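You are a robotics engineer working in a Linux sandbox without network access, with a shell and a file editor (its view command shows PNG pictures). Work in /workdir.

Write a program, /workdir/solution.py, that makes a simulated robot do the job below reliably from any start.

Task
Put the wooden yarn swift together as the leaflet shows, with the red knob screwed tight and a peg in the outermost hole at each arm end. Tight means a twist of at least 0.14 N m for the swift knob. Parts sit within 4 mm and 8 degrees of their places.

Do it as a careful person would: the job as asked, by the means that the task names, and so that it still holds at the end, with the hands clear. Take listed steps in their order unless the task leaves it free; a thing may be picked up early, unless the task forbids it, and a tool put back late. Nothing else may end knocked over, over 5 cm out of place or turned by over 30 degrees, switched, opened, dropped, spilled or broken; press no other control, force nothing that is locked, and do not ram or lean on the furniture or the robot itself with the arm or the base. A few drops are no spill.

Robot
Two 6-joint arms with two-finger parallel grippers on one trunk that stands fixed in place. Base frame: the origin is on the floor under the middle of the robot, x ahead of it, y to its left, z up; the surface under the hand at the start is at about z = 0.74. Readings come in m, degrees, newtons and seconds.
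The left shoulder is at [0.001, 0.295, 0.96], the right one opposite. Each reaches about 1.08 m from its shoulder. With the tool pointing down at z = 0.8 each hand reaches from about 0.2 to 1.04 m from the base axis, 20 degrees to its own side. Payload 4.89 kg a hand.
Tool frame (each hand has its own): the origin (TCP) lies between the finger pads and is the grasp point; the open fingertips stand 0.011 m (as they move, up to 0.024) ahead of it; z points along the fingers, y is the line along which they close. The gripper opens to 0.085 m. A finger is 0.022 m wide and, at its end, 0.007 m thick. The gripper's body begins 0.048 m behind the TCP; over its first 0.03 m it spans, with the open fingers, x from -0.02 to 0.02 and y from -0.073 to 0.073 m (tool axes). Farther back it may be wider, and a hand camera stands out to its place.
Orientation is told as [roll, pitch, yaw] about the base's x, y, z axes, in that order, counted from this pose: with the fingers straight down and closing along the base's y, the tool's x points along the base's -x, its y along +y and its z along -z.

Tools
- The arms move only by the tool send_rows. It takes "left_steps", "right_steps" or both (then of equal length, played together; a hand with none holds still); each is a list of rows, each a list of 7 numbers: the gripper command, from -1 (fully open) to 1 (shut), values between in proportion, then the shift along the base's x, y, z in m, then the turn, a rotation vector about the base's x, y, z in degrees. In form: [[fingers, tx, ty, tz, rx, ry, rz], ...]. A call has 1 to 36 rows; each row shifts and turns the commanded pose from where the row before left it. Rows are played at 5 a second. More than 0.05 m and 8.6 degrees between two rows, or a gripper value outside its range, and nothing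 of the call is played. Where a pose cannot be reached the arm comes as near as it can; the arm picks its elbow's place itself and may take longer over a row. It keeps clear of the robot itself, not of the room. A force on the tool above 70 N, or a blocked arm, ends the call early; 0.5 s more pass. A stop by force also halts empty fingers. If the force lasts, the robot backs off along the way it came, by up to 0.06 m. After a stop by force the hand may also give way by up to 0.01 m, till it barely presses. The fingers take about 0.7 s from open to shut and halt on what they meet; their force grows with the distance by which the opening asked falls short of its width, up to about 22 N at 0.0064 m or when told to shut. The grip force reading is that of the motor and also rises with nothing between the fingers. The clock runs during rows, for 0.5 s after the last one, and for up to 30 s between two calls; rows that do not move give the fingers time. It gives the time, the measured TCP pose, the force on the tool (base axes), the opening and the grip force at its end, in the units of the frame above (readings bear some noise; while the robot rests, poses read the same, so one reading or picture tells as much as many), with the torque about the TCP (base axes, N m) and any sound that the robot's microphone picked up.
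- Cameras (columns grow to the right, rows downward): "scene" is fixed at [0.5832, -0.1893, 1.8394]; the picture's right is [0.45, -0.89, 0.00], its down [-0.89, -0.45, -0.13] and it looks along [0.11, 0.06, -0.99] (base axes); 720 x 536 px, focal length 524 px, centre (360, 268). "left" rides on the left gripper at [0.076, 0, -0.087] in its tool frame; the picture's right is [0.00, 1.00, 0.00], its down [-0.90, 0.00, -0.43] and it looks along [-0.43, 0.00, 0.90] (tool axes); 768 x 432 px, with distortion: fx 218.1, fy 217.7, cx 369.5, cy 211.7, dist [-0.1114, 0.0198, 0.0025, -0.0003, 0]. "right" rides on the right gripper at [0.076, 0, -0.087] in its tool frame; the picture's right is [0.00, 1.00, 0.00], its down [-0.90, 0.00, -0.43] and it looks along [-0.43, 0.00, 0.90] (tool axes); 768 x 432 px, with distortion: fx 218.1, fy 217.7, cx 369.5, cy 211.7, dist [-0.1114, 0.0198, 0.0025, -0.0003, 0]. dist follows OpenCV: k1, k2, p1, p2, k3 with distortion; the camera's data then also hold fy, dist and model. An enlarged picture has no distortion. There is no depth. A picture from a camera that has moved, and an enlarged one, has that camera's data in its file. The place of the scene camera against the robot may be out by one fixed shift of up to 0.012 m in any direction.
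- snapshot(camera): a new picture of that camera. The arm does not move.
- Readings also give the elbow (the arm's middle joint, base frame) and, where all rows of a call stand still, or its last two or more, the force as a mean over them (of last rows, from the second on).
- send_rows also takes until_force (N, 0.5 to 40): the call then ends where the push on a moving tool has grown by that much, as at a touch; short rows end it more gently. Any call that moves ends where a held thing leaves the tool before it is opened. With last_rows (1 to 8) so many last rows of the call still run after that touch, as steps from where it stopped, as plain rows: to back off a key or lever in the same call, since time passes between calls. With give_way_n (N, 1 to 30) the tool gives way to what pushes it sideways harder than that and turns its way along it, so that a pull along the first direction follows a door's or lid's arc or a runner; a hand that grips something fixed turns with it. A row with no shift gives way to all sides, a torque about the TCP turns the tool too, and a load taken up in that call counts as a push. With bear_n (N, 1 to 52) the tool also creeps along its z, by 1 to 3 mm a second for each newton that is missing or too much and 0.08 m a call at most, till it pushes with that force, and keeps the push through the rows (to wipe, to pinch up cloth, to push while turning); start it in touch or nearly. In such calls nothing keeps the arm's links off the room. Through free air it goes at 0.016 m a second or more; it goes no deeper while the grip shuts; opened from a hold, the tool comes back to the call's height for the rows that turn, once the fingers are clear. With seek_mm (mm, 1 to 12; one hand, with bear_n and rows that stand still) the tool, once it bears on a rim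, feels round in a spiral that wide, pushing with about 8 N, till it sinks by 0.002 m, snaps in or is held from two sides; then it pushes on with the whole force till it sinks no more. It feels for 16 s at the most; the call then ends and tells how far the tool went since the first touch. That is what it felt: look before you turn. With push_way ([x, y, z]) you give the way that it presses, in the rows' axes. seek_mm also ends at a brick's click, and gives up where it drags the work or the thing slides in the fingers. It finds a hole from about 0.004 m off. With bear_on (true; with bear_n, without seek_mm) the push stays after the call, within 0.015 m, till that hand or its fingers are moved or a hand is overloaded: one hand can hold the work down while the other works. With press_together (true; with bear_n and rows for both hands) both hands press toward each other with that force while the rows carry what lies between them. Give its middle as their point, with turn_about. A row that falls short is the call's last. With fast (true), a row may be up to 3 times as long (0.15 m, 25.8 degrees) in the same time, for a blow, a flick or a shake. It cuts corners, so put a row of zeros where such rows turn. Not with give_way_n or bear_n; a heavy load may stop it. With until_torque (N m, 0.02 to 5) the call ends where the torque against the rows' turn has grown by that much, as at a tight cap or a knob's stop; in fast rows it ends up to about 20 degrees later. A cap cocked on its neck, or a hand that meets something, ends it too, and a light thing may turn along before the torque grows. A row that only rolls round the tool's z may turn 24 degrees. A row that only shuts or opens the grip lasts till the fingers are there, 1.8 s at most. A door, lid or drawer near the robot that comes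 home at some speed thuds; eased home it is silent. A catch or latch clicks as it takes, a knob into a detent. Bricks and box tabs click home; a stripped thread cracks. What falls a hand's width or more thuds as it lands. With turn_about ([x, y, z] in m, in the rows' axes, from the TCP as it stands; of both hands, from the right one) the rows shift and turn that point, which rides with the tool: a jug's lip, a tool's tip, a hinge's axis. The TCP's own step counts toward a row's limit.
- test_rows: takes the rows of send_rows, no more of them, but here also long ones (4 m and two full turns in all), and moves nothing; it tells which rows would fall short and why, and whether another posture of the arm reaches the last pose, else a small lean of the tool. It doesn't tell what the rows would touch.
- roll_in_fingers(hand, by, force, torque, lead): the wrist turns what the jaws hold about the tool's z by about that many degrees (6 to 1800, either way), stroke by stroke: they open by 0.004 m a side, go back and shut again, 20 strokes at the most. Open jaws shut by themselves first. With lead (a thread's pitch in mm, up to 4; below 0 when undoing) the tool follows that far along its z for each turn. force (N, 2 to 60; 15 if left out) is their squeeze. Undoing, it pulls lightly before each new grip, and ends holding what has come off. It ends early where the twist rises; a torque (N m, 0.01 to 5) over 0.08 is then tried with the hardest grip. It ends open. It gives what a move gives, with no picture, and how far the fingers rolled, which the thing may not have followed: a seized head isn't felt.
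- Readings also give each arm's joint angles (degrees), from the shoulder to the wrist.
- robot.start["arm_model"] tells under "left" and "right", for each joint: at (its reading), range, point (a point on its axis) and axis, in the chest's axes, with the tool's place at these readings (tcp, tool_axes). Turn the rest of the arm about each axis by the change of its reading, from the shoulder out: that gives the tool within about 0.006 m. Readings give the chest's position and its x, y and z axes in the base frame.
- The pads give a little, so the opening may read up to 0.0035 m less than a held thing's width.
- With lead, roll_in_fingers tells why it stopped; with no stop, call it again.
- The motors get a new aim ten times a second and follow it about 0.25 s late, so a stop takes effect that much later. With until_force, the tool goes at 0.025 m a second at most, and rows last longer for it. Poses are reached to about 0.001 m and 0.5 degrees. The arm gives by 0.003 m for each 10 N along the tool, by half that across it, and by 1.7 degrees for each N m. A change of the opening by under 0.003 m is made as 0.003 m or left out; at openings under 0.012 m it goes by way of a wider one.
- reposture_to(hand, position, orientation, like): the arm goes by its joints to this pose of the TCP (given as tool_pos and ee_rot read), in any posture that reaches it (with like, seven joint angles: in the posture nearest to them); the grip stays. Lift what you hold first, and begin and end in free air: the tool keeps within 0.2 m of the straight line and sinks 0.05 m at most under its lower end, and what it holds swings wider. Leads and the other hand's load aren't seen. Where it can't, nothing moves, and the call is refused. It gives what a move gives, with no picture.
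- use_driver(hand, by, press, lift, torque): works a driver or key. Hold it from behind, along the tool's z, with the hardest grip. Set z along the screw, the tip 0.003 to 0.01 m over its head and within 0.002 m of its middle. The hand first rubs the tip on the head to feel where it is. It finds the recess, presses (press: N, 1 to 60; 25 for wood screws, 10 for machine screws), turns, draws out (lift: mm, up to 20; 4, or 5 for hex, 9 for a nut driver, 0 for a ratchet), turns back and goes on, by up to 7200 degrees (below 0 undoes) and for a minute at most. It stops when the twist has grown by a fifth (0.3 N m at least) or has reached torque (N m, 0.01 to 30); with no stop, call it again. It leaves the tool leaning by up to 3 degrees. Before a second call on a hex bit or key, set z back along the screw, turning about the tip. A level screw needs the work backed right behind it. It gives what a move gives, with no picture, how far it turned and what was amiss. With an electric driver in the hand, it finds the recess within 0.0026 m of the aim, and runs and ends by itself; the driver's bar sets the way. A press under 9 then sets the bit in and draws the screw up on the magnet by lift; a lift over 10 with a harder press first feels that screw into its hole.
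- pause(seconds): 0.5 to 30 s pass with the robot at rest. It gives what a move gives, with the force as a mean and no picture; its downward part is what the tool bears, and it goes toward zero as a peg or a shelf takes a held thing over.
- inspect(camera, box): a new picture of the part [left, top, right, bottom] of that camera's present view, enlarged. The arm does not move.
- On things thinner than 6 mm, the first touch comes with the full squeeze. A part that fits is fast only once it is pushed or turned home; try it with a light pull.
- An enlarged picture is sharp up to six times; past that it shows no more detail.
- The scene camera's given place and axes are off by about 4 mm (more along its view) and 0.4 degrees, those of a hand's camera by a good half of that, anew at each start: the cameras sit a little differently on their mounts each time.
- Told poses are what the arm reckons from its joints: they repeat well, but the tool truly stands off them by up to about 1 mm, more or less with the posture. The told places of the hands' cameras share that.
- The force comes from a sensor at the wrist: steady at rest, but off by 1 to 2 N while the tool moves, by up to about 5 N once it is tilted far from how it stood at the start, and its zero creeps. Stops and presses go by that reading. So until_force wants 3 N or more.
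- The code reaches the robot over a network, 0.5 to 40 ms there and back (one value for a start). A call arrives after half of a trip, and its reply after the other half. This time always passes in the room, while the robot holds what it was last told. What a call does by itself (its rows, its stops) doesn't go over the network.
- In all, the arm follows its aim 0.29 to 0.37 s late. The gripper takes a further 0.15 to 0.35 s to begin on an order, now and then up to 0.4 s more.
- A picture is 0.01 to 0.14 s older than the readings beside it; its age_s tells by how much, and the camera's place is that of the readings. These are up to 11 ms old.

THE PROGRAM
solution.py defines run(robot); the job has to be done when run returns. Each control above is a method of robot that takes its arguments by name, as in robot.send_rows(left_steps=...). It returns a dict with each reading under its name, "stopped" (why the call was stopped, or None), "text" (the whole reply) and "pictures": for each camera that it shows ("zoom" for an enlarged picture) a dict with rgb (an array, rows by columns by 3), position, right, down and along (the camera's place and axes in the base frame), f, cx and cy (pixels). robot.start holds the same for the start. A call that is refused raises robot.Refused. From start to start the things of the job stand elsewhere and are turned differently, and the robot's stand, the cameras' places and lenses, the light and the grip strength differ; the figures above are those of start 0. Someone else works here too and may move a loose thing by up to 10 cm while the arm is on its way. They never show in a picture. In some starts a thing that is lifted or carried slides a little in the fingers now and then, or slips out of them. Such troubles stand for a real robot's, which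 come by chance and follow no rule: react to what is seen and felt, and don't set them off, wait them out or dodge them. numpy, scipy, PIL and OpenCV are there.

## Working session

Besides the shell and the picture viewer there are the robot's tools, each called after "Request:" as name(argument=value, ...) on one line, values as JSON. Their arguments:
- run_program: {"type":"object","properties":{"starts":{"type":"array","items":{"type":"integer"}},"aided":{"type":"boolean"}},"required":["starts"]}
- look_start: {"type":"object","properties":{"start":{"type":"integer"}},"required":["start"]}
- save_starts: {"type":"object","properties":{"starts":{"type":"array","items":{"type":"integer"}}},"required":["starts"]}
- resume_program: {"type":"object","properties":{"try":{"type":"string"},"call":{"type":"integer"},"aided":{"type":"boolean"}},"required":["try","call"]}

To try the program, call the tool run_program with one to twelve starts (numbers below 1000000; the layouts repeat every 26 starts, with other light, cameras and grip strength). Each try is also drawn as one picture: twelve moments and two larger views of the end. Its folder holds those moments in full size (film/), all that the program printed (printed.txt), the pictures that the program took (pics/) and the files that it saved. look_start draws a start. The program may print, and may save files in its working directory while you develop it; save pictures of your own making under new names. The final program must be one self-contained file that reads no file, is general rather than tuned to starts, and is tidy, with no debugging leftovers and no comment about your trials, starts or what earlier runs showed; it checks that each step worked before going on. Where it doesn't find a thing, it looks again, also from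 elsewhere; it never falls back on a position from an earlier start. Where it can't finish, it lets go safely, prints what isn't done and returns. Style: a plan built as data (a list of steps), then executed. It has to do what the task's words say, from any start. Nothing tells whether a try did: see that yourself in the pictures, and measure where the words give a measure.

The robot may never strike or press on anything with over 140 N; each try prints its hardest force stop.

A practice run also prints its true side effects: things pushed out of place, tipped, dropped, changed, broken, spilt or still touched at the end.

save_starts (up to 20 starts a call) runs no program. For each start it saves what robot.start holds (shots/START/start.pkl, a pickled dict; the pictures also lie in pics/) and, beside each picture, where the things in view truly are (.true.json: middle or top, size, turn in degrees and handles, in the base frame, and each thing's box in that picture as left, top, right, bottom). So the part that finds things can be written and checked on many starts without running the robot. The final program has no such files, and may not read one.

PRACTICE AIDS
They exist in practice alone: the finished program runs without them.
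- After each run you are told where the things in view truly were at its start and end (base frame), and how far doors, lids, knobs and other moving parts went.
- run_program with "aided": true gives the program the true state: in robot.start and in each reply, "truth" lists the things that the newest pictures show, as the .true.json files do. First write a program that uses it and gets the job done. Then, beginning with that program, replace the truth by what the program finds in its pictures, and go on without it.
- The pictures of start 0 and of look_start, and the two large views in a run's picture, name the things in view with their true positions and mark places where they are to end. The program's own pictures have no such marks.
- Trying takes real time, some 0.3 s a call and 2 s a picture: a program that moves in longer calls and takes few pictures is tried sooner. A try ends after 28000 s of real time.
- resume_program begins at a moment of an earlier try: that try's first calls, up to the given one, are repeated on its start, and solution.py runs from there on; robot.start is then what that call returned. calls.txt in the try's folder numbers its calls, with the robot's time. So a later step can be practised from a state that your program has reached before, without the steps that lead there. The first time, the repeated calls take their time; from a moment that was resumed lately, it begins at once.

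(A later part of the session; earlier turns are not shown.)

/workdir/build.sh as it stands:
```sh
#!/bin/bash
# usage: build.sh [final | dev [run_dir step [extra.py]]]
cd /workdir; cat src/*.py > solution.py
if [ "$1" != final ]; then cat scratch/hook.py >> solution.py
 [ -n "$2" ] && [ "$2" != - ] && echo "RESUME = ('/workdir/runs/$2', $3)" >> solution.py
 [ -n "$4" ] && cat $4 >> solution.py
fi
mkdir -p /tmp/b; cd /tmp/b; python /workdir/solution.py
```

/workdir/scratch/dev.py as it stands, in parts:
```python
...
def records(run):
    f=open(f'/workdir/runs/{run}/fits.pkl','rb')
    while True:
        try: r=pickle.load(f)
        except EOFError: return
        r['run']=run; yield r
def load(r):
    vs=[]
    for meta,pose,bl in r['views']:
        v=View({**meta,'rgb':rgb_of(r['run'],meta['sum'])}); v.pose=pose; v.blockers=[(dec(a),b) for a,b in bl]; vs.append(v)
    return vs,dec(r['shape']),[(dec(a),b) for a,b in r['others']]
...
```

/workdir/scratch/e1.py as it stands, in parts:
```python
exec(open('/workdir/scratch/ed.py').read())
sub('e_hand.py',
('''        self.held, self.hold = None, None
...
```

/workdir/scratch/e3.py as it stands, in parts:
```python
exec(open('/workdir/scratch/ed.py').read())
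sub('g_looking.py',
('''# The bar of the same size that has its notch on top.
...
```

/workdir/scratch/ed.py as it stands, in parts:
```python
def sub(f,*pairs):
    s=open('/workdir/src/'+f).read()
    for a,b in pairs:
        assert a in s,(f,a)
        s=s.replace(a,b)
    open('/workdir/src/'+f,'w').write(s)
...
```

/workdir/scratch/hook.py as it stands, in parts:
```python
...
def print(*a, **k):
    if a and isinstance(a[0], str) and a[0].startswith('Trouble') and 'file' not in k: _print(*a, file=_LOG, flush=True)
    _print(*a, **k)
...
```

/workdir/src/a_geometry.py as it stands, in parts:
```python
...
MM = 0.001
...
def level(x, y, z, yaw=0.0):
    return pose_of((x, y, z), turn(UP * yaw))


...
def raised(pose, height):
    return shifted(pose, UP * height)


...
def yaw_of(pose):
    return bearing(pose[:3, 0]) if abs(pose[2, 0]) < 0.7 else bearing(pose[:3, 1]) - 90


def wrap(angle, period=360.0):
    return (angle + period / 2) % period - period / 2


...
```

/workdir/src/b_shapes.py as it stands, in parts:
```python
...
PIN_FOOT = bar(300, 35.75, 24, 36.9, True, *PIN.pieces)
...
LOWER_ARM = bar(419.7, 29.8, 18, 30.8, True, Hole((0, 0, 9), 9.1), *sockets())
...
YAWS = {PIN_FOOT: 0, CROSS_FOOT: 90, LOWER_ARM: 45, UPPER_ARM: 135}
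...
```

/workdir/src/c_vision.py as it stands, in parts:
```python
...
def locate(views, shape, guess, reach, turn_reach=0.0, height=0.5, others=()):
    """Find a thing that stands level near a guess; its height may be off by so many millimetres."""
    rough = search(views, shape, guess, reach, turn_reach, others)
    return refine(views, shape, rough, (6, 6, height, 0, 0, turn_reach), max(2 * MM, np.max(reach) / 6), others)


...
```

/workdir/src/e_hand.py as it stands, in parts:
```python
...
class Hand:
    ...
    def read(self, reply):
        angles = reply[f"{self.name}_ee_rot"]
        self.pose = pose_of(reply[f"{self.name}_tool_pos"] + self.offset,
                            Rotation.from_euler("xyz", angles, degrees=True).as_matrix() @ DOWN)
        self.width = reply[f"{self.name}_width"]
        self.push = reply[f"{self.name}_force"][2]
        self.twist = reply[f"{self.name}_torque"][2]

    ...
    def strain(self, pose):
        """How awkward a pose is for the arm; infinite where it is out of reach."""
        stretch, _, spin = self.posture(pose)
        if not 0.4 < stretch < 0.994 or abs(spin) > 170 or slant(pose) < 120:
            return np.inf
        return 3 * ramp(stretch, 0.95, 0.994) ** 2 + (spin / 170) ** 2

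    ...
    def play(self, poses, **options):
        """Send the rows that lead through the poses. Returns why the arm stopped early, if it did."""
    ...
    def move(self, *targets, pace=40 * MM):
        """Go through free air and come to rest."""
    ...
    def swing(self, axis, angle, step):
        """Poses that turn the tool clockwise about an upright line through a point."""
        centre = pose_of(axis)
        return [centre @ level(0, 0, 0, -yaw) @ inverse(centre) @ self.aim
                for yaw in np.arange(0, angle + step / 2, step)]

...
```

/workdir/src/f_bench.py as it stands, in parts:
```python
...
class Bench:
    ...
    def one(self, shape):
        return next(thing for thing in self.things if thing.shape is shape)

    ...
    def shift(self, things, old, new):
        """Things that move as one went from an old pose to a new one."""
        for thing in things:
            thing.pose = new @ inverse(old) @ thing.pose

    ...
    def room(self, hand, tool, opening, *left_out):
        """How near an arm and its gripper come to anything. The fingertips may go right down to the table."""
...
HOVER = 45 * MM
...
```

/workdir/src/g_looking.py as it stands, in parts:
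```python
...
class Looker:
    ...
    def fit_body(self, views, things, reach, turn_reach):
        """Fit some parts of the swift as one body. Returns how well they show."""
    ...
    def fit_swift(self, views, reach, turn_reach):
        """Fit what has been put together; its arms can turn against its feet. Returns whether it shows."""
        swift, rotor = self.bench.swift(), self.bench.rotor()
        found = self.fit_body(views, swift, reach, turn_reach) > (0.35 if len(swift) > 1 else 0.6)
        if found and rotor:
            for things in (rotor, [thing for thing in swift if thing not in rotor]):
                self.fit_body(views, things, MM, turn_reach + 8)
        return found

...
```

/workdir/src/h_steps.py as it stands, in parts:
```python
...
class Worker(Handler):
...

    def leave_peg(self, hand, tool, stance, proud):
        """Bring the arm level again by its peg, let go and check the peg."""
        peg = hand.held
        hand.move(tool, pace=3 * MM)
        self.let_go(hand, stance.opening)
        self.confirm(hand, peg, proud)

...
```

```bash
cd /workdir; grep -n "^== " runs/060_start74/log.txt; awk '/^== 13/,/^== 15/' runs/060_start74/log.txt | cut -c1-260; cat runs/060_start74/printed.txt | tail -30
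```

```text
1:== 0 find the parts (call 0, t 0, real 0)
58:== 1 check the cameras (call 13, t 9.6, real 67)
123:== 2 see where the parts lie now (call 39, t 80.8, real 124)
164:== 3 gather the parts (call 50, t 91.3, real 182)
165:== 4 make room (call 50, t 91.3, real 182)
189:== 5 set out the foot with the pin (call 66, t 135.2, real 224)
202:== RECOVER call 75 t 153.1
272:== 6 lay the cross foot over it (call 112, t 226.4, real 329)
325:== 7 put on the spacer (call 143, t 307.1, real 431)
360:== 8 put on the first washer (call 164, t 351.7, real 480)
393:== 9 put on the lower arm (call 183, t 391.2, real 542)
427:== 10 lay the upper arm over it (call 203, t 431.9, real 594)
465:== 11 put on the second washer (call 223, t 474.2, real 653)
503:== 12 set the knob on the pin (call 243, t 516.5, real 727)
532:== 13 screw the knob tight (call 262, t 562.9, real 821)
562:== 14 put in the first peg (call 278, t 744.8, real 1416)
601:== 15 put in the second peg (call 301, t 814.6, real 1590)
636:== 16 put in the third peg (call 324, t 872.5, real 1731)
670:== 17 put in the fourth peg (call 346, t 933.3, real 1875)
705:== end 18 (call 369, t 999.0, real 2031)
== 13 screw the knob tight (call 262, t 562.9, real 821)
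   GRIP 0.2s ('left', 'knob', 'cost', 0.0, np.float64(0.1), 'open', 48, '[739.8 -86.8 847.1] yaw 140.0 sl 0.0')
#263 t568.8 send l 23r d[-0.2  1.3 -0.9]  -> [740.4 -85.9 892.1] [0.5, 0.0, -39.8] w64.5 F[0.3, 0.4, -0.3] T[-0.06, 0.06, -0.04]   e44.0
#264 inspect left [304, 153, 432, 276]
   fit200 KNOB #264 [740.4 -87.3 818.4] yaw 0.0 sl 0.0 d[-0.4  0.5  0.5] score 0.99 body:0.99
#265 t570.9 send l 6r d[ 0.  -1.4 -9.8]  -> [740.7 -86.8 882.1] [0.5, 0.0, -39.8] w48.3 F[-0.4, 0.1, 0.4] T[-0.01, -0.03, -0.01]   e44.6
#266 t573.5 send l 10r d[  0.    0.  -34.8] {'until_force': 5} -> [740.7 -87.  847.2] [0.5, 0.1, -39.8] w48.3 F[0.0, 0.1, 0.7] T[-0.01, 0.01, 0.0]   e47.0
#267 t633.0 roll l 0r d {'hand': 'left', 'by': 1080, 'force': 15, 'torque': 0.07, 'lead': 1.25} -> [740.2 -85.9 844.6] [0.4, 0.3, -179.4] w50.8 F[-0.4, 0.0, -0.3] T[0.0, -0.04, -0.01]   e48.2
   TEXT fingers rolled: 860.0 | strokes: 6
#268 t637.7 send l 20r d[ 0.2 -1.4  0. ]  -> [740.5 -87.3 844.9] [0.4, -0.1, -40.4] w50.8 F[-0.2, 0.0, -0.5] T[0.0, -0.03, -0.02]   e47.4
#269 t698.1 roll l 0r d {'hand': 'left', 'by': 1080, 'force': 15, 'torque': 0.07, 'lead': 1.25} -> [740.  -85.8 842.1] [0.8, 0.1, 179.7] w51.3 F[0.1, 0.1, 0.1] T[-0.01, 0.03, -0.04]   e48.6
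   TEXT fingers rolled: 860.0 | strokes: 6
#270 t702.8 send l 20r d[ 0.4 -1.5  0. ]  -> [740.  -87.7 842.2] [-0.3, 0.0, -40.1] w51.3 F[-0.8, 0.1, 0.5] T[-0.01, -0.1, -0.01]   e47.3
#271 t732.9 roll l 0r d {'hand': 'left', 'by': 1080, 'force': 15, 'torque': 0.07, 'lead': 1.25} -> [739.3 -87.  841.8] [-0.3, 0.3, -65.4] w50.5 F[-0.4, -0.1, -0.1] T[0.01, -0.03, -0.02] the twist at the wrist rose to the torque asked for  e47.1
   TEXT fingers rolled: 262.0 | strokes: 4 | stopped: the twist at the wrist rose to the torque asked for
#272 t734.8 send l 6r d[ 1.1 -0.3  0. ]  -> [740.4 -87.4 841.7] [0.0, 0.2, -39.9] w50.5 F[0.0, 0.2, -0.3] T[-0.02, 0.03, -0.02]   e47.0
#273 t737.0 send l 1r d[0. 0. 0.]  -> [740.3 -87.6 841.8] [-0.1, 0.2, -39.9] w33.2 F[-0.4, -0.8, -0.1] T[-0.06, 0.04, -0.02]   e47.0
#274 t739.1 send l 7r d[0. 0. 0.] {'bear_n': 2.9, 'push_way': [0, 0, -1]} -> [740.3 -87.7 841.8] [0.0, 0.2, -43.6] w33.2 F[-1.0, -0.2, 3.7] T[0.0, 0.04, 0.17]   e47.0
#275 t741.2 send l 7r d[0. 0. 0.] {'bear_n': 2.9, 'push_way': [0, 0, -1]} -> [740.3 -87.7 841.8] [0.0, 0.2, -47.6] w33.2 F[-0.7, 0.1, 2.9] T[-0.06, 0.0, 0.21]   e47.0
#276 t742.5 send l 1r d[0. 0. 0.]  -> [740.3 -87.6 840.2] [0.0, 0.2, -48.2] w50.5 F[-0.9, 0.0, 0.6] T[0.02, -0.11, -0.03]   e47.2
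   WRENCH 0.19
#277 t744.8 send l 8r d[ 0.   0.  50.5]  -> [740.2 -87.3 891.2] [0.0, 0.1, -40.0] w50.5 F[-0.5, -0.5, -0.7] T[0.07, -0.04, -0.01]   e43.7
#278 inspect left [286, 131, 453, 287]
   fit201 GROUP #278 [740.7 -88.2 740.1] yaw -81.7 sl 0.0 d[-0.2 -0.1  0.1] score 0.44 body:0.96 end:0.64 lip:0.36 side:0.22 sockets:0.02
   fit202 GROUP #278 [740.1 -87.5 739.4] yaw -93.0 sl 0.0 d[ 0.5 -0.1 -0.6] score 0.62 lip:0.27 side:0.92 sockets:0.66
   fit203 GROUP #278 [740.6 -88.1 740.2] yaw -81.7 sl 0.0 d[-0.2  0.1  0.2] score 0.69 body:0.96 end:0.64 side:0.48
   fit204 PIN #278 [740.6 -88.1 740. ] yaw -81.7 sl 0.0 d[0. 0. 0.] score 0.00 
   fit205 KNOB #278 [740.1 -87.4 810.5] yaw -81.7 sl 0.0 d[-0.5  0.7  0. ] score 0.99 body:0.99
   fit206 KNOB #278 [740.1 -87.4 810.5] yaw -81.7 sl 0.0 d[-0.5  0.7 -5. ] score 0.99 body:0.99
   fit207 KNOB #278 [740.1 -87.4 810.5] yaw -81.7 sl 0.0 d[ -0.5   0.7 -10. ] score 0.99 body:0.99
== 14 put in the first peg (call 278, t 744.8, real 1416)
   GRIP 2.0s ('right', 'peg', 'cost', 1.5, np.float64(0.1), 'open', 30, '[ 830.3 -408.5  820. ] yaw 132.0 sl 18.0')
#279 t752.7 send l 19r d[-240.4  607.3  157.9]  -> [ 500.6  520.2 1047.8] [0.1, 0.0, 0.1] w50.5 F[-0.4, -0.4, -0.3] T[0.05, -0.04, -0.02]   e110.3
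#280 t756.6 send r 15r d[ 330.3  271.5 -185. ]  -> [ 830.4 -407.3  865.9] [-0.2, -18.1, -47.8] w45.9 F[0.1, -0.8, -0.1] T[0.16, 0.03, 0.07]   e80.5
#281 inspect right [309, 118, 437, 275]
   fit208 PEG #281 [ 829.4 -409.   746.7] yaw 2.0 sl 0.0 d[0.1 0.6 0.7] score 0.95 body:0.95
#282 t758.6 send r 6r d[ -1.   -1.6 -10.5]  -> [ 829.6 -408.9  855.5] [-0.1, -18.1, -47.8] w30.0 F[-1.1, -1.2, -0.9] T[0.16, -0.15, 0.14]   e81.1
#283 t761.5 send r 11r d[  0.    0.  -35.1] {'until_force': 5} -> [ 829.4 -408.6  820.4] [-0.2, -18.1, -47.8] w30.0 F[-0.4, -2.0, -0.6] T[0.28, -0.04, 0.11]   e82.1
#284 t763.0 send r 1r d[0. 0. 0.]  -> [ 829.4 -408.6  820.4] [-0.1, -18.1, -47.8] w15.7 F[-0.4, -2.1, -0.4] T[0.29, -0.08, 0.12]   e82.1
#285 t764.9 send r 6r d[ 0.  0. 30.]  -> [ 829.5 -408.6  850.1] [-0.2, -18.1, -47.8] w15.7 F[-0.2, -1.3, -1.0] T[0.18, -0.03, 0.06]   e81.2
#286 t772.3 send r 30r d[ 52.5 447.7  53. ]  -> [882.4  39.5 903.9] [0.1, -18.2, 21.7] w15.7 F[-0.7, -0.8, -1.1] T[0.16, -0.11, 0.03]   e37.1
#287 inspect right [310, 142, 438, 287]
   fit209 PEG #287 [882.9  40.  828.9] yaw 21.6 sl 1.4 d[ 0.5  0.2 -0.6] score 0.92 body:0.92
   fit210 PEG #287 [883.   40.2 829.5] yaw 21.6 sl 0.2 d[0.1 0.2 0.6] score 0.84 body:0.84
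   HOLD [22.3  0.2 70.7] [-0. 18. -0.]
#288 inspect right [288, 85, 442, 224]
   fit211 GROUP #288 [881.5  38.8 789. ] yaw 41.6 sl 0.0 d[ 0.6  0.8 -0. ] score 0.87 end:0.91 side:1.00 sockets:0.71
#289 t773.9 send r 3r d[-0.8 -0.3 -0. ]  -> [882.4  39.5 903.7] [0.1, -18.2, 21.6] w15.7 F[-0.7, -0.6, -1.2] T[0.14, -0.11, 0.02]   e37.1
#290 t775.8 send r 6r d[ -1.6  -1.3 -18.3]  -> [879.9  37.9 885.6] [0.1, -18.2, 21.6] w15.7 F[-0.7, -0.5, 0.4] T[0.09, -0.05, 0.03]   e39.7
#291 t777.6 send r 6r d[ 0.9  0.3 -0.2]  -> [880.6  38.2 885.2] [0.1, -18.2, 21.6] w15.7 F[-0.8, -0.5, -0.7] T[0.09, -0.09, 0.04]   e39.3
#292 t781.5 send r 21r d[  0.    0.  -24.8] {'until_force': 3} -> [880.7  38.5 869.1] [0.1, -18.2, 21.6] w15.7 F[-0.6, -0.8, 1.3] T[0.17, -0.08, 0.06] stopped in row 17 (right hand): the force on the tool changed by as much as was asked; the commanded pose now
#293 t783.7 send r 7r d[ 2.9  2.6 -0.1] {'bear_n': 5.3, 'push_way': [0, 0, -1]} -> [883.3  41.  866.3] [-1.1, -15.5, 22.0] w15.7 F[0.2, -0.6, 3.7] T[0.14, -0.01, 0.05]   e33.8
#294 t791.6 send r 36r d[ 0. -0.  0.] {'bear_n': 5.3, 'push_way': [0, 0, -1]} -> [883.   41.3 858.1] [-1.2, -15.2, 21.9] w15.7 F[-0.9, 0.1, 4.5] T[0.03, -0.09, -0.04]   e33.8
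#295 t799.6 send r 36r d[0. 0. 0.] {'bear_n': 5.3, 'push_way': [0, 0, -1]} -> [883.1  41.1 852.4] [-1.2, -15.3, 21.9] w15.7 F[-2.0, -1.1, 5.4] T[0.03, 0.02, -0.04]   e34.2
#296 t807.6 send r 36r d[0. 0. 0.] {'bear_n': 5.3, 'push_way': [0, 0, -1]} -> [882.9  41.2 852.4] [-1.1, -15.5, 21.7] w15.7 F[-1.1, -0.6, 4.9] T[0.08, -0.01, -0.02]   e34.6
   TWIST True left -12.9
#297 t809.7 send r 7r d[-2.1 -2.7 13. ]  -> [881.8  38.5 862.2] [-0.2, -17.7, 21.6] w15.7 F[-0.9, -0.9, -0.9] T[0.19, -0.12, 0.0]   e39.3
#298 t811.2 send r 4r d[-0.8 -0.1  3.2]  -> [880.9  38.3 865.5] [0.3, -18.3, 22.0] w15.7 F[0.1, 0.2, -1.0] T[0.1, -0.09, 0.01]   e40.7
#299 t812.5 send r 1r d[0. 0. 0.]  -> [880.9  38.3 865.5] [0.3, -18.3, 22.0] w30.5 F[0.0, -0.1, -0.7] T[0.07, 0.0, 0.0]   e40.7
#300 t814.6 send r 7r d[ 0.  0. 45.]  -> [880.8  38.5 910.6] [0.3, -18.3, 22.0] w30.5 F[0.0, -0.7, -0.7] T[0.14, 0.02, 0.04]   e37.6
#301 inspect right [291, 85, 440, 220]
   fit212 GROUP #301 [880.8  38.7 788.7] yaw 41.7 sl 0.0 d[ 0.1  0.6 -0.3] score 0.83 end:0.75 side:1.00 sockets:0.75
   fit213 GROUP #301 [881.6  39.  786.9] yaw 41.5 sl 1.2 d[0.1 0.2 1.9] score 0.69 end:0.75 side:1.00 sockets:0.33
   fit214 GROUP #301 [881.1  39.  788.7] yaw 42.0 sl 1.2 d[ 2.2  0.9 -4.2] score 0.72 end:0.50 side:1.00 sockets:0.67
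   fit215 GROUP #301 [881.4  38.3 784.1] yaw 41.5 sl 2.4 d[-1.7 -0.4  3.1] score 0.63 end:0.19 side:1.00 sockets:0.69
   fit216 GROUP #301 [876.8  35.8 795.9] yaw 41.6 sl 2.4 d[-2.1 -2.2 -0.9] score 0.49 end:0.75 side:0.57 sockets:0.15
   fit217 PEG #301 [880.7  38.7 790.8] yaw 41.7 sl 1.2 d[-0.   0.   0.1] score 0.98 body:0.98
   fit218 PEG #301 [880.7  38.7 790.8] yaw 41.7 sl 1.2 d[-0.   0.  -4.9] score 0.98 body:0.98
   fit219 PEG #301 [880.7  38.7 790.8] yaw 41.7 sl 1.2 d[-0.   0.  -9.9] score 0.98 body:0.98
== 15 put in the second peg (call 301, t 814.6, real 1590)
Trouble: the pin foot slipped out of the fingers
== RECOVER call 75 t 153.1
   SEEK116 PIN_FOOT guess [ 782.5 -125. ] -> [ 781.  -122.6  740. ] yaw 86.8 sl 0.0 tilt 0 score 0.95 5s
   WRENCH 0.19
== end 18 (call 369, t 999.0, real 2031)
```

```bash
cd /workdir; ls runs/060_start74 | head -50; ls runs/060_start74/film; cat runs/060_start74/*.txt | grep -i -n "truly" | head
```

```text
calls.txt
f010_RACK.jpg
f013_LOWER_ARM.jpg
f014_UPPER_ARM.jpg
f017_LOWER_ARM.jpg
f018_UPPER_ARM.jpg
f021_LOWER_ARM.jpg
f022_UPPER_ARM.jpg
f025_PIN_FOOT.jpg
f026_CROSS_FOOT.jpg
f029_PIN_FOOT.jpg
f030_CROSS_FOOT.jpg
f032_KNOB.jpg
f034_SPACER.jpg
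f035_LOWER_ARM.jpg
f036_LOWER_ARM.jpg
f037_LOWER_ARM.jpg
f038_LOWER_ARM.jpg
f039_LOWER_ARM.jpg
f040_LOWER_ARM.jpg
f041_LOWER_ARM.jpg
f042_LOWER_ARM.jpg
f043_LOWER_ARM.jpg
f044_LOWER_ARM.jpg
f045_LOWER_ARM.jpg
f046_LOWER_ARM.jpg
f047_LOWER_ARM.jpg
f048_LOWER_ARM.jpg
f049_LOWER_ARM.jpg
f050_LOWER_ARM.jpg
f051_LOWER_ARM.jpg
f052_LOWER_ARM.jpg
f053_UPPER_ARM.jpg
f054_UPPER_ARM.jpg
f055_UPPER_ARM.jpg
f056_UPPER_ARM.jpg
f057_UPPER_ARM.jpg
f058_UPPER_ARM.jpg
f059_UPPER_ARM.jpg
f060_UPPER_ARM.jpg
f061_UPPER_ARM.jpg
f062_UPPER_ARM.jpg
f063_UPPER_ARM.jpg
f064_UPPER_ARM.jpg
f065_UPPER_ARM.jpg
f066_UPPER_ARM.jpg
f067_UPPER_ARM.jpg
f068_UPPER_ARM.jpg
f069_UPPER_ARM.jpg
f070_UPPER_ARM.jpg
00_0s.png
01_42s.png
02_73s.png
03_111s.png
04_157s.png
05_224s.png
06_284s.png
07_400s.png
08_559s.png
09_815s.png
10_910s.png
11_1010s.png
```

```bash
cd /workdir; cat scratch/dev.py; cat scratch/ed.py; cat scratch/t42.py; grep -n "def search" -A42 src/c_vision.py; grep -n "def locate" -A14 src/c_vision.py; grep -n "YAWS" src/*.py | head
```

```text
import sys,glob,json,time,pickle
import numpy as np
from PIL import Image
for f in sorted(glob.glob('/workdir/src/*.py')): exec(compile(open(f).read(),f,'exec'))
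np.set_printoptions(precision=2,suppress=True,linewidth=170)
def pic(path):
    d=json.load(open(path.replace('.png','.json')))
    for k in ('position','right','down','along','dist'):
        if k in d: d[k]=np.array(d[k],float)
    d['rgb']=np.array(Image.open(path).convert('RGB')); return d
def draw(view,items,others=(),scale=1):
    im=cv2.resize(view.rgb.astype(np.uint8),None,fx=scale,fy=scale,interpolation=cv2.INTER_CUBIC)
    col=[(255,255,0),(0,255,0),(0,255,255),(255,0,255),(0,128,255)]
    for sh,pose in items:
        e,px,n=view.edges(sh,pose,others)
        for p,q,k in zip(px,n,e.kinds):
            p=(p+0.5)*scale-0.5
            cv2.line(im,tuple((p*16).astype(int)),tuple(((p+q*3)*16).astype(int)),col[k],1,cv2.LINE_AA,4)
    return im
def sheet(ims,cols,out):
    h=max(i.shape[0] for i in ims); w=max(i.shape[1] for i in ims)
    W=np.zeros((h*((len(ims)+cols-1)//cols),w*cols,3),np.uint8)
    for k,i in enumerate(ims): W[k//cols*h:k//cols*h+i.shape[0],k%cols*w:k%cols*w+i.shape[1]]=i
    Image.fromarray(W).save(out)
def show(f): return f"{f.pose[:3,3]*1000} yaw {yaw_of(f.pose):.2f} slant {slant(f.pose):.2f} score {f.score:.2f} "+' '.join(f'{k}:{v:.2f}' for k,v in sorted(f.marks.items()))
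def dec(e):
    if isinstance(e,str): return globals()[e]
    if isinstance(e,tuple): return gripper_shape(e[1])
    return group(np.eye(4),[(dec(a),b) for a,b in e])
_idx={}
def rgb_of(run,total):
    if run not in _idx:
        _idx[run]={int(np.array(Image.open(f).convert('RGB')).astype(np.int64).sum()):f for f in glob.glob(f'/workdir/runs/{run}/pics/*.png')}
    return np.array(Image.open(_idx[run][total]).convert('RGB'))
def records(run):
    f=open(f'/workdir/runs/{run}/fits.pkl','rb')
    while True:
        try: r=pickle.load(f)
        except EOFError: return
        r['run']=run; yield r
def load(r):
    vs=[]
    for meta,pose,bl in r['views']:
        v=View({**meta,'rgb':rgb_of(r['run'],meta['sum'])}); v.pose=pose; v.blockers=[(dec(a),b) for a,b in bl]; vs.append(v)
    return vs,dec(r['shape']),[(dec(a),b) for a,b in r['others']]
def replay(r):
    vs,sh,ot=load(r); L=r['locate']
    return (locate(vs,sh,L['guess'],L['reach'],L['turn_reach'],L['height'],ot) if L else refine(vs,sh,r['guess'],r['spread'],r['play'],ot,r['prior'])),vs,sh,ot
def sub(f,*pairs):
    s=open('/workdir/src/'+f).read()
    for a,b in pairs:
        assert a in s,(f,a)
        s=s.replace(a,b)
    open('/workdir/src/'+f,'w').write(s)
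def cut(f,start,end,new):
    s=open('/workdir/src/'+f).read()
    a=s.index(start); b=s.index(end,a+1) if end else len(s)
    open('/workdir/src/'+f,'w').write(s[:a]+new+s[b:])
exec(open('/workdir/scratch/dev.py').read())
class H: pass
import re
L=Looker.__new__(Looker)
for run in sys.argv[1:]:
    rs=[r for r in records(run) if r['caller']=='measure_hold']
    by={}
    for r in rs: by.setdefault(r['views'][0][0]['sum'],[]).append(r)
    for g in by.values():
        r=g[0]; 
        if len(g)<=2 and g[-1]['fit'][1]>g[0]['fit'][1]-0.1 and g[0]['fit'][1]>0.8 and apart(g[0]['fit'][0],r['guess'])<MM: continue
        vs,sh,ot=load(r); v=vs[0]; v.tool=np.eye(4)
        h=H(); h.held=Thing('x',sh); h.pose=np.eye(4); h.hold=r['guess']; h.close_up=lambda p:v
        L.bench=H(); L.bench.near=lambda *a:ot
        L.measure_hold(h)
        pinned=g[-1]['spread'][2]==0
        old=g[-1]['fit'][0] if pinned else max(g,key=lambda r:r['fit'][1])['fit'][0]
        d=lambda p:(np.round((inverse(r['guess'])@p)[:3,3]*1000,1).tolist(),round(slant(inverse(r['guess'])@p),1))
        print(run,r['n'],r['shape'],[round(x['fit'][1],2) for x in g],'old',d(old),'new',d(h.hold),'***' if np.abs(old-h.hold).max()>3e-4 else '',flush=True)
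130:def search(views, shape, pose, reach, turn_reach=0.0, others=()):
131-    """The best match among poses shifted in the thing's own x and y and turned about its z."""
132-    sights = outlines(views, shape, pose, 240, others)
133-    if not sights:
134-        return pose
135-    reach = np.broadcast_to(reach, 2)
136-    step = max(min(pixel for *_, pixel in sights), np.sqrt(reach.prod()) / 12)
137-    radius = max(np.linalg.norm(edges.points[:, :2], axis=1).max() for _, edges, *_ in sights)
138-    turns = np.linspace(-turn_reach, turn_reach, 2 * int(np.ceil(np.radians(turn_reach) * radius / step / 1.5)) + 1)
139-    xs, ys = (np.linspace(-r, r, 2 * int(np.ceil(r / step)) + 1) for r in reach)
140-    shifts = np.array([(x, y, 0) for x in xs for y in ys])
141-    scores = np.zeros((len(turns), len(shifts)))
142-    for (view, edges, normals, pixel), (row, yaw) in itertools.product(sights, enumerate(turns)):
143-        points = apply(pose, edges.points @ turn(UP * yaw).T + shifts[:, None])
144-        inner, outer = either_side(view, points, normals, max(1.2, step / pixel))
145-        scores[row] += contrast(inner, outer, edges.kinds) @ group_weights(edges)
146-    row, column = np.unravel_index(scores.argmax(), scores.shape)
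147-    return pose @ level(*shifts[column], turns[row])
148-
149-
150-Matches = namedtuple("Matches", "edges normals pixels offsets strengths")
151-
152-
153-def match(view, shape, pose, window, others=(), sharp=False):
154-    """For each edge point, the picture's edge within so many pixels along its normal."""
155-    edges, pixels, normals = view.edges(shape, pose, others)
156-    offsets = np.linspace(-window, window, 21)
157-    width = max(1.2, window / 4)
158-    tangents = normals[:, None, ::-1] * [1, -1]
159-    line = pixels[:, None] + offsets[:, None] * normals[:, None]
160-    inner, outer = (np.mean([view.sample(line + side * width * normals[:, None] + t * tangents, 0.6 * width)
161-                             for t in (-1.5, 0, 1.5)], 0) for side in (-1, 1))
162-    kinds = edges.kinds[:, None]
163-    suited = contrast(inner, outer, kinds * 0 + ANY if sharp else kinds)
164-    response = suited / (1 - suited)
165-    if sharp:
166-        step = outer - inner
167-        response = np.where(kinds == HOLE, step @ (1.07, -0.93, 0.07), np.linalg.norm(step, axis=-1))
168-    best = np.argmax(response * np.exp(-0.3 * (offsets / window) ** 2), 1)
169-    rows, inside = np.arange(len(best)), np.clip(best, 1, len(offsets) - 2)
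170-    before, peak, after = (response[rows, inside + k] for k in (-1, 0, 1))
171-    vertex = np.clip(0.5 * (before - after) / np.minimum(before - 2 * peak + after, -1e-6), -1, 1)
172-    found = offsets[inside] + vertex * (offsets[1] - offsets[0])
239:def locate(views, shape, guess, reach, turn_reach=0.0, height=0.5, others=()):
240-    """Find a thing that stands level near a guess; its height may be off by so many millimetres."""
241-    rough = search(views, shape, guess, reach, turn_reach, others)
242-    return refine(views, shape, rough, (6, 6, height, 0, 0, turn_reach), max(2 * MM, np.max(reach) / 6), others)
243-
244-
245-def calibrate(views, shape, guess, others):
246-    """The error of a camera's mount, and the pose of a level bar that its pictures show."""
247-    scale = np.array([3 * MM] * 3 + [0.3] * 3 + [10 * MM, 10 * MM, 3 * MM, 2.0])
248-
249-    def poses(numbers):
250-        step = numbers * scale
251-        return nudge(np.eye(4), step[:6]), guess @ level(*step[6:])
252-
253-    def gaps(numbers):
src/b_shapes.py:300:YAWS = {PIN_FOOT: 0, CROSS_FOOT: 90, LOWER_ARM: 45, UPPER_ARM: 135}
src/f_bench.py:262:    bars = [(shape, spine(shape, places, yaw)) for shape, yaw in YAWS.items()]
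src/f_bench.py:283:    bars = list(YAWS.items())[:BARS_BEFORE.get(thing.shape)]
src/h_steps.py:479:        for bar in map(self.bench.one, YAWS):
```

```bash
cd /workdir; cat > scratch/t44.py <<'EOF'
exec(open('/workdir/scratch/dev.py').read())
for run in sys.argv[1:]:
    for r in records(run):
        L=r['locate']
        if r['caller']!='fit_body' or abs(L['reach']-MM)>1e-6: continue
        names=[a for a,b in r['shape']]
        if 'PIN_FOOT' in names: continue
        vs,sh,ot=load(r); out=[]
        for off in (0,20,-20):
            t=time.time()
            f=locate(vs,sh,L['guess']@level(0,0,0,off),MM,28,1.0,ot)
            out.append(f"{wrap(yaw_of(f.pose)-yaw_of(r['fit'][0])):+.1f}/{f.score:.2f}")
        print(run,r['n'],len(names),len(vs),f"old {r['fit'][1]:.2f}",*out,f'{time.time()-t:.1f}s',flush=True)
EOF
(python scratch/t44.py 060_start74 060_start64 060_start65 060_start66 060_start63 060_start67 > /tmp/a.txt &  python scratch/t44.py 060_start68 060_start69 060_start70 060_start71 060_start72 060_start73 > /tmp/b.txt; wait); cat /tmp/a.txt /tmp/b.txt
```

```text
060_start74 169 1 1 old 0.73 +0.0/0.73 -0.0/0.73 -0.0/0.73 0.3s
060_start74 173 1 1 old 0.85 +0.0/0.85 -0.0/0.85 +0.0/0.85 0.4s
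060_start74 183 2 1 old 0.50 -0.0/0.50 -0.0/0.50 -0.0/0.50 0.4s
060_start74 187 2 1 old 0.74 +0.0/0.74 +0.0/0.74 +0.0/0.74 0.4s
060_start74 197 2 1 old 0.64 -0.0/0.64 +0.0/0.64 -0.0/0.64 0.4s
060_start74 202 2 1 old 0.62 -0.0/0.62 +2.7/0.33 -0.0/0.62 0.4s
060_start64 146 1 1 old 0.65 -0.0/0.65 +0.0/0.63 +0.0/0.65 0.3s
060_start64 150 1 1 old 0.97 -0.0/0.97 +0.0/0.97 -0.0/0.97 0.3s
060_start64 160 2 1 old 0.64 +0.0/0.64 +0.0/0.64 +0.0/0.63 0.3s
060_start64 164 2 1 old 0.76 -0.0/0.76 -0.0/0.76 -0.0/0.76 0.3s
060_start64 174 2 1 old 0.64 -0.0/0.64 -0.0/0.64 -0.0/0.64 0.3s
060_start64 179 2 1 old 0.60 -0.0/0.60 -0.0/0.60 -0.0/0.60 0.4s
060_start65 157 1 1 old 0.78 -0.0/0.78 -0.0/0.78 -0.0/0.78 0.3s
060_start65 161 1 1 old 0.79 -0.0/0.79 +0.0/0.79 +0.0/0.79 0.3s
060_start65 171 2 1 old 0.80 -0.0/0.80 -0.0/0.80 +0.0/0.80 0.4s
060_start65 175 2 1 old 0.70 +0.0/0.70 +0.0/0.70 -0.0/0.70 0.5s
060_start65 185 2 1 old 0.82 -0.0/0.82 -0.0/0.82 -0.0/0.82 0.4s
060_start65 190 2 1 old 0.70 -0.0/0.70 +0.0/0.70 +0.0/0.70 0.4s
060_start66 175 1 1 old 0.77 -0.0/0.77 +0.0/0.77 +0.0/0.78 0.1s
060_start66 184 1 1 old 0.86 -0.0/0.86 -0.0/0.86 -0.0/0.87 0.1s
060_start66 194 1 1 old 0.77 -0.0/0.77 +0.0/0.77 -0.0/0.77 0.3s
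060_start66 198 1 1 old 0.96 -0.0/0.96 -0.0/0.96 -0.0/0.96 0.3s
060_start66 208 2 1 old 0.86 -0.0/0.85 +0.0/0.85 -0.0/0.85 0.3s
060_start66 212 2 1 old 0.84 +0.0/0.84 +0.0/0.84 -0.0/0.84 0.3s
060_start66 222 2 1 old 0.80 +0.0/0.80 -0.0/0.80 -0.0/0.80 0.3s
060_start66 227 2 1 old 0.88 +0.0/0.88 -0.0/0.88 -0.0/0.88 0.4s
060_start63 139 1 1 old 0.79 -0.0/0.79 +0.0/0.79 +0.0/0.79 0.3s
060_start63 143 1 1 old 0.86 +0.0/0.86 +0.0/0.82 +0.0/0.80 0.3s
060_start63 153 2 1 old 0.78 -0.0/0.78 -0.0/0.78 -0.0/0.78 0.3s
060_start63 157 2 1 old 0.84 -0.0/0.84 +0.0/0.81 -0.0/0.81 0.3s
060_start63 167 2 1 old 0.86 -0.0/0.86 +0.0/0.86 -0.0/0.86 0.4s
060_start63 172 2 1 old 0.90 +0.0/0.90 -0.0/0.89 +0.0/0.90 0.3s
060_start67 137 1 1 old 0.73 -0.0/0.73 -0.0/0.73 +0.0/0.73 0.3s
060_start67 141 1 1 old 0.76 -0.0/0.76 -0.0/1.00 -0.0/1.00 0.3s
060_start67 151 2 1 old 0.65 +0.0/0.65 +0.0/0.65 +0.0/0.65 0.4s
060_start67 155 2 1 old 0.69 +0.0/0.69 +0.0/0.69 +0.0/0.69 0.5s
060_start67 165 2 1 old 0.77 +0.0/0.77 +0.0/0.77 +0.0/0.77 0.4s
060_start67 170 2 1 old 0.69 -0.0/0.69 +0.0/0.69 -0.0/0.69 0.4s
060_start68 139 1 1 old 0.78 -0.0/0.78 +0.0/0.78 +0.0/0.78 0.3s
060_start68 143 1 1 old 0.87 -0.0/0.87 -0.0/0.87 -0.0/0.87 0.4s
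060_start68 153 2 1 old 0.90 +0.0/0.90 +0.0/0.90 +0.0/0.90 0.4s
060_start68 157 2 1 old 0.91 -0.0/0.91 +0.0/0.91 -0.0/0.91 0.5s
060_start68 167 2 1 old 0.86 +0.0/0.86 -0.0/0.86 +0.0/0.86 0.4s
060_start68 172 2 1 old 0.92 -0.0/0.92 -0.0/0.92 -0.0/0.92 0.4s
060_start69 165 1 1 old 0.82 -0.0/0.82 +0.0/0.82 +0.0/0.82 0.3s
060_start69 169 1 1 old 0.85 +0.0/0.85 -0.0/0.85 -0.0/0.85 0.3s
060_start69 179 2 1 old 0.66 -0.0/0.68 -0.0/0.66 +0.0/0.68 0.4s
060_start69 183 2 1 old 0.82 +0.0/0.82 -0.0/0.82 +0.0/0.82 0.5s
060_start69 193 2 1 old 0.88 +0.0/0.88 +0.0/0.88 +0.0/0.88 0.4s
060_start69 198 2 1 old 0.96 +0.0/0.97 -0.0/0.97 +0.0/0.97 0.4s
060_start70 151 1 1 old 0.74 +0.0/0.74 +0.0/0.74 +0.0/0.74 0.2s
060_start70 155 1 1 old 0.68 -0.0/0.68 -0.0/0.68 -0.0/0.68 0.4s
060_start70 165 2 1 old 0.59 +0.0/0.59 +0.0/0.59 -0.0/0.59 0.4s
060_start70 169 2 1 old 0.68 +0.0/0.68 +0.0/0.68 +0.0/0.68 0.3s
060_start70 179 2 1 old 0.81 -0.0/0.81 +0.0/0.81 +0.0/0.80 0.3s
060_start70 184 2 1 old 0.70 +0.0/0.70 +0.0/0.70 -0.0/0.70 0.4s
060_start71 143 1 1 old 0.60 +0.0/0.60 -0.0/0.60 -0.0/0.60 0.3s
060_start71 147 1 1 old 0.99 -0.0/0.99 -0.0/0.99 -0.0/0.99 0.3s
060_start71 157 2 1 old 0.85 +0.0/0.83 +0.0/0.85 +0.0/0.85 0.4s
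060_start71 161 2 1 old 0.87 +0.0/0.87 +0.0/0.87 +0.0/0.87 0.5s
060_start71 171 2 1 old 0.85 +0.0/0.85 +0.0/0.85 +0.0/0.85 0.4s
060_start71 176 2 1 old 0.87 +0.0/0.87 -0.0/0.87 -0.0/0.87 0.4s
060_start72 173 1 1 old 0.63 +0.0/0.64 +0.0/0.63 +0.0/0.63 0.3s
060_start72 177 1 1 old 0.74 +0.0/0.74 -0.0/0.74 +0.0/0.74 0.3s
060_start72 187 2 1 old 0.76 +0.0/0.76 +0.0/0.78 +0.0/0.76 0.4s
060_start72 191 2 1 old 0.52 +0.0/0.52 -0.0/0.52 -0.0/0.51 0.5s
060_start72 201 2 1 old 0.61 -0.0/0.61 -0.0/0.61 -0.0/0.61 0.4s
060_start72 206 2 1 old 0.63 +0.0/0.63 -0.0/0.62 +0.0/0.62 0.4s
060_start73 136 1 1 old 0.74 +0.0/0.74 +0.0/0.74 +0.0/0.74 0.3s
060_start73 140 1 1 old 0.89 -0.0/0.89 +0.0/0.89 -0.0/0.89 0.4s
060_start73 150 2 1 old 0.90 -0.0/0.90 -0.0/0.90 -0.0/0.91 0.4s
060_start73 154 2 1 old 0.75 +0.0/0.75 +0.0/0.75 +0.0/0.75 0.5s
060_start73 164 2 1 old 0.87 -0.0/0.87 +0.0/0.87 +0.0/0.87 0.4s
060_start73 169 2 1 old 0.90 +0.0/0.90 +0.0/0.90 +0.0/0.90 0.4s
```

```bash
cd /workdir; cat > /tmp/e.py <<'EOF'
exec(open('/workdir/scratch/ed.py').read())
sub('g_looking.py',('''            for things in (rotor, [thing for thing in swift if thing not in rotor]):
                self.fit_body(views, things, MM, turn_reach + 8)
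''','''            self.fit_body(views, rotor, MM, 30)
            self.fit_body(views, [thing for thing in swift if thing not in rotor], MM, turn_reach + 8)
'''))
sub('e_hand.py',('''                for yaw in np.arange(0, angle + step / 2, step)]''','''                for yaw in np.linspace(0, angle, round(abs(angle) / step) + 1)]'''))
sub('h_steps.py',('''    def leave_peg(self, hand, tool, stance, proud):
        """Bring the arm level again by its peg, let go and check the peg."""
        peg = hand.held
        hand.move(tool, pace=3 * MM)
''','''    def square_arms(self, hand):
        """If the arms have turned against the feet, swing them back by the peg that the hand holds in them."""
        foot, rotor = self.bench.one(PIN_FOOT).pose, self.bench.rotor()
        angle = wrap(yaw_of(self.bench.one(LOWER_ARM).pose) - yaw_of(foot) - YAWS[LOWER_ARM], 180)
        path = hand.swing(foot[:3, 3], angle, 1)
        if abs(angle) > 3 and all(np.isfinite(hand.strain(pose) + hand.strain(raised(pose, HOVER)))
                                  and self.bench.room(hand, pose, hand.width, hand.held, *rotor) > 10 * MM
                                  for pose in path):
            before = hand.aim
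            hand.play(path + path[-1:] * 2, until_force=5)
            self.bench.shift(rotor, before, hand.aim)

    def leave_peg(self, hand, tool, stance, proud):
        """Bring the arms level and square again by a peg, let go and check the peg."""
        peg = hand.held
        hand.move(tool, pace=3 * MM)
        self.square_arms(hand)
'''))
EOF
python /tmp/e.py; ./build.sh dev 060_start74 14; grep -n "swing" src/*.py; cat scratch/x_to7.py
```

```text
src/e_hand.py:144:    def swing(self, axis, angle, step):
src/h_steps.py:531:        hand.press(hand.swing((hand.pose @ hand.hold)[:3, 3], angle, 8), 3)
src/h_steps.py:540:            hand.press([hand.aim] * 2 + hand.swing(hand.aim[:3, 3], 4, 1), 2.5)
src/h_steps.py:560:        """If the arms have turned against the feet, swing them back by the peg that the hand holds in them."""
src/h_steps.py:563:        path = hand.swing(foot[:3, 3], angle, 1)
def before(w, k):
    if k >= 7: return 'stop'
```

Request:
resume_program(try="runs/060_start74", call=278)

```text
start 74: the program ran to its end; ended at 1018 s after 97 calls; force stops 0; side effects: none; picture: runs/061_start74/film.png
truly, at the start (base frame, m): 
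truly, at the end (base frame, m): swift foot with axle middle [0.739, -0.088, 0.781], turned -81.0 degrees; swift cross foot middle [0.739, -0.087, 0.752], turned -172.0 degrees; swift hub middle [0.739, -0.088, 0.775], turned 126.0 degrees; swift arm middle [0.739, -0.087, 0.798], turned -37.0 degrees; swift arm middle [0.739, -0.087, 0.798], turned 53.0 degrees; yarn peg middle [0.852, 0.065, 0.843], turned -10.0 degrees; yarn peg middle [0.626, -0.24, 0.843], turned -27.0 degrees; yarn peg middle [0.892, -0.201, 0.843], turned -26.0 degrees; yarn peg middle [0.587, 0.026, 0.842], turned -38.0 degrees; brass washer middle [0.739, -0.087, 0.787], turned -71.0 degrees; brass washer middle [0.739, -0.087, 0.808], turned -72.0 degrees; swift knob middle [0.739, -0.088, 0.824], turned 60.0 degrees
== end 18 (call 370, t 1006.9, real 852)
```

```bash
cd /workdir; grep -n "until_force': 5" runs/061_start74/log.txt | cut -c1-230 | head; awk '/TWIST/{c++} c==1' runs/061_start74/log.txt | head -12 | cut -c1-230; grep -n "square_arms" -A12 src/h_steps.py | head -40; tail -3 solution.py
```

```text
9:#283 t759.8 send r 10r d[  0.    0.  -34.9] {'until_force': 5} -> [ 829.3 -409.4  820.6] [-0.3, -18.0, -47.8] w30.0 F[-1.1, -1.5, -0.2] T[0.21, -0.15, 0.14]   e82.0
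29:#298 t811.2 send r 15r d[-28.5  25.9   0. ] {'until_force': 5} -> [853.   64.1 865.3] [0.1, -18.0, 33.2] w15.7 F[-0.1, -0.7, -0.7] T[0.17, -0.01, 0.01]   e44.5
43:#305 t825.3 send r 11r d[  0.    0.  -35.5] {'until_force': 5} -> [ 831.5 -458.6  820.4] [0.4, -0.2, -58.3] w30.5 F[0.1, -0.5, 0.1] T[0.08, 0.01, 0.02]   e70.6
79:#329 t889.1 send r 10r d[  0.    0.  -34.5] {'until_force': 5} -> [ 833.1 -509.   820. ] [-0.2, -0.1, -58.1] w29.7 F[-0.2, -0.4, -0.3] T[0.08, -0.03, 0.01]   e68.8
114:#352 t951.9 send r 11r d[  0.    0.  -35.7] {'until_force': 5} -> [ 835.  -558.5  820.4] [-0.2, -0.3, -17.9] w29.7 F[-0.2, -0.4, 0.4] T[0.06, -0.02, 0.02]   e66.8
   TWIST True left -13.1
#296 t806.0 send r 7r d[-1.7 -2.9 12.8]  -> [882.1  38.  862. ] [-0.3, -18.0, 21.7] w15.7 F[-0.5, -0.3, -1.0] T[0.07, 0.0, -0.01]   e39.8
#297 t807.5 send r 4r d[-0.7  0.4  3.6]  -> [881.8  38.6 865.3] [0.2, -18.1, 21.5] w15.7 F[-0.4, -0.3, -0.5] T[0.05, -0.02, 0.0]   e39.8
#298 t811.2 send r 15r d[-28.5  25.9   0. ] {'until_force': 5} -> [853.   64.1 865.3] [0.1, -18.0, 33.2] w15.7 F[-0.1, -0.7, -0.7] T[0.17, -0.01, 0.01]   e44.5
#299 t812.5 send r 1r d[0. 0. 0.]  -> [853.   64.1 865.3] [0.1, -18.0, 33.2] w30.5 F[-0.1, -0.6, -0.8] T[0.15, -0.03, 0.04]   e44.5
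#300 t814.6 send r 7r d[ 0.  0. 45.]  -> [853.   64.2 910.4] [0.1, -18.0, 33.2] w30.5 F[0.0, -0.5, -0.4] T[0.12, 0.02, 0.02]   e41.7
#301 inspect right [291, 84, 441, 220]
   fit5 GROUP #301 [853.   64.1 789. ] yaw 53.3 sl 0.0 d[0.7 0.4 0. ] score 0.88 end:0.88 side:1.00 sockets:0.75
   fit6 PEG #301 [852.9  64.2 791.4] yaw 53.3 sl 0.6 d[-0.1  0.1  0.4] score 0.99 body:0.99
   fit7 PEG #301 [852.9  64.2 791.4] yaw 53.3 sl 0.6 d[-0.1  0.1 -4.6] score 0.99 body:0.99
   fit8 PEG #301 [852.9  64.2 791.4] yaw 53.3 sl 0.6 d[-0.1  0.1 -9.6] score 0.99 body:0.99
== 15 put in the second peg (call 301, t 814.6, real 260)
559:    def square_arms(self, hand):
560-        """If the arms have turned against the feet, swing them back by the peg that the hand holds in them."""
561-        foot, rotor = self.bench.one(PIN_FOOT).pose, self.bench.rotor()
562-        angle = wrap(yaw_of(self.bench.one(LOWER_ARM).pose) - yaw_of(foot) - YAWS[LOWER_ARM], 180)
563-        path = hand.swing(foot[:3, 3], angle, 1)
564-        if abs(angle) > 3 and all(np.isfinite(hand.strain(pose) + hand.strain(raised(pose, HOVER)))
565-                                  and self.bench.room(hand, pose, hand.width, hand.held, *rotor) > 10 * MM
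566-                                  for pose in path):
567-            before = hand.aim
568-            hand.play(path + path[-1:] * 2, until_force=5)
569-            self.bench.shift(rotor, before, hand.aim)
570-
571-    def leave_peg(self, hand, tool, stance, proud):
--
575:        self.square_arms(hand)
576-        self.let_go(hand, stance.opening)
577-        self.confirm(hand, peg, proud)
578-
579-    def put_peg(self, seats):
580-        """Fill a hole: one where a peg stands half in, the one across from a lone peg, or else the farthest."""
581-        for peg in filter(self.stands_in, self.bench.things):
582-            hand, _, _, stance = way = self.way_to(peg)
583-            self.grasp(*way)
584-            self.twist_in(hand, peg.seat)
585-            tool = level(*peg.pose[:2, 3], TABLE + peg.seat.height, yaw_of(peg.pose)) @ inverse(hand.hold)
586-            return self.leave_peg(hand, tool, stance, 4 * MM)
587-        free = [seat for seat in seats if not self.is_filled(seat)]
        log(traceback.format_exc()); log(f'FAILED in step {k} call {robot.n}:', traceback.format_exc().strip().split('\n')[-1], out=True)
        w.stand_down()
RESUME = ('/workdir/runs/060_start74', 14)
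```

View /workdir/runs/061_start74/film.png

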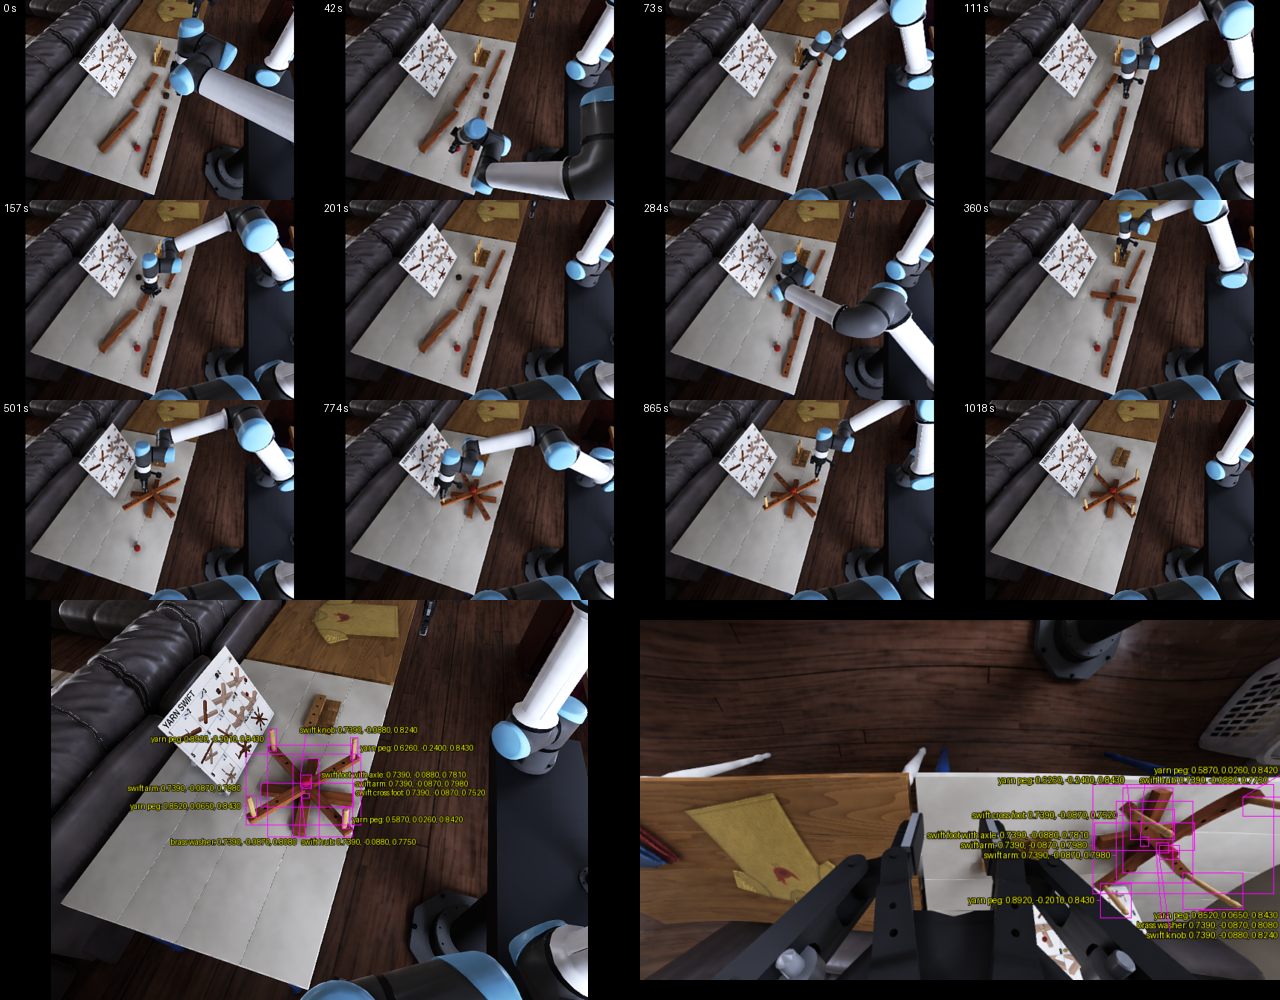

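```bash
cd /workdir; cp -r src backups/src_061; ./build.sh final; wc solution.py; grep -n "RESUME\|DEV HOOK\|pickle\|open(" solution.py; awk 'length>120' solution.py | wc -l; python -m pyflakes solution.py 2>&1 | head; cp solution.py backups/final_062.py; sed -n 1,40p solution.py
```

```text
  2296  14732 116601 solution.py
0
python3.13: No module named pyflakes
"""Put the wooden yarn swift together as its leaflet shows.

The hand cameras find every part by fitting its outline to the picture. A plan (a list of
steps) then builds the swift on a spot that both arms reach. Each step looks, grips, measures
how the part sits in the fingers, feels it into its seat and checks the result.

Lengths are in metres and angles in degrees. A pose is a 4 x 4 matrix in the base frame.
"""
import copy
import itertools
from collections import namedtuple

import cv2
import numpy as np
from scipy.spatial.transform import Rotation

MM = 0.001
UP = np.array([0.0, 0.0, 1.0])
TABLE = 0.74


class Trouble(Exception):
    """A step went wrong in a way that another try may mend."""


class Stuck(Exception):
    """The job cannot be carried further."""


# ---------------------------------------------------------------- poses

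def pose_of(position=(0, 0, 0), rotation=None):
    pose = np.eye(4)
    pose[:3, 3] = position
    if rotation is not None:
        pose[:3, :3] = rotation
    return pose


def turn(vector):
```

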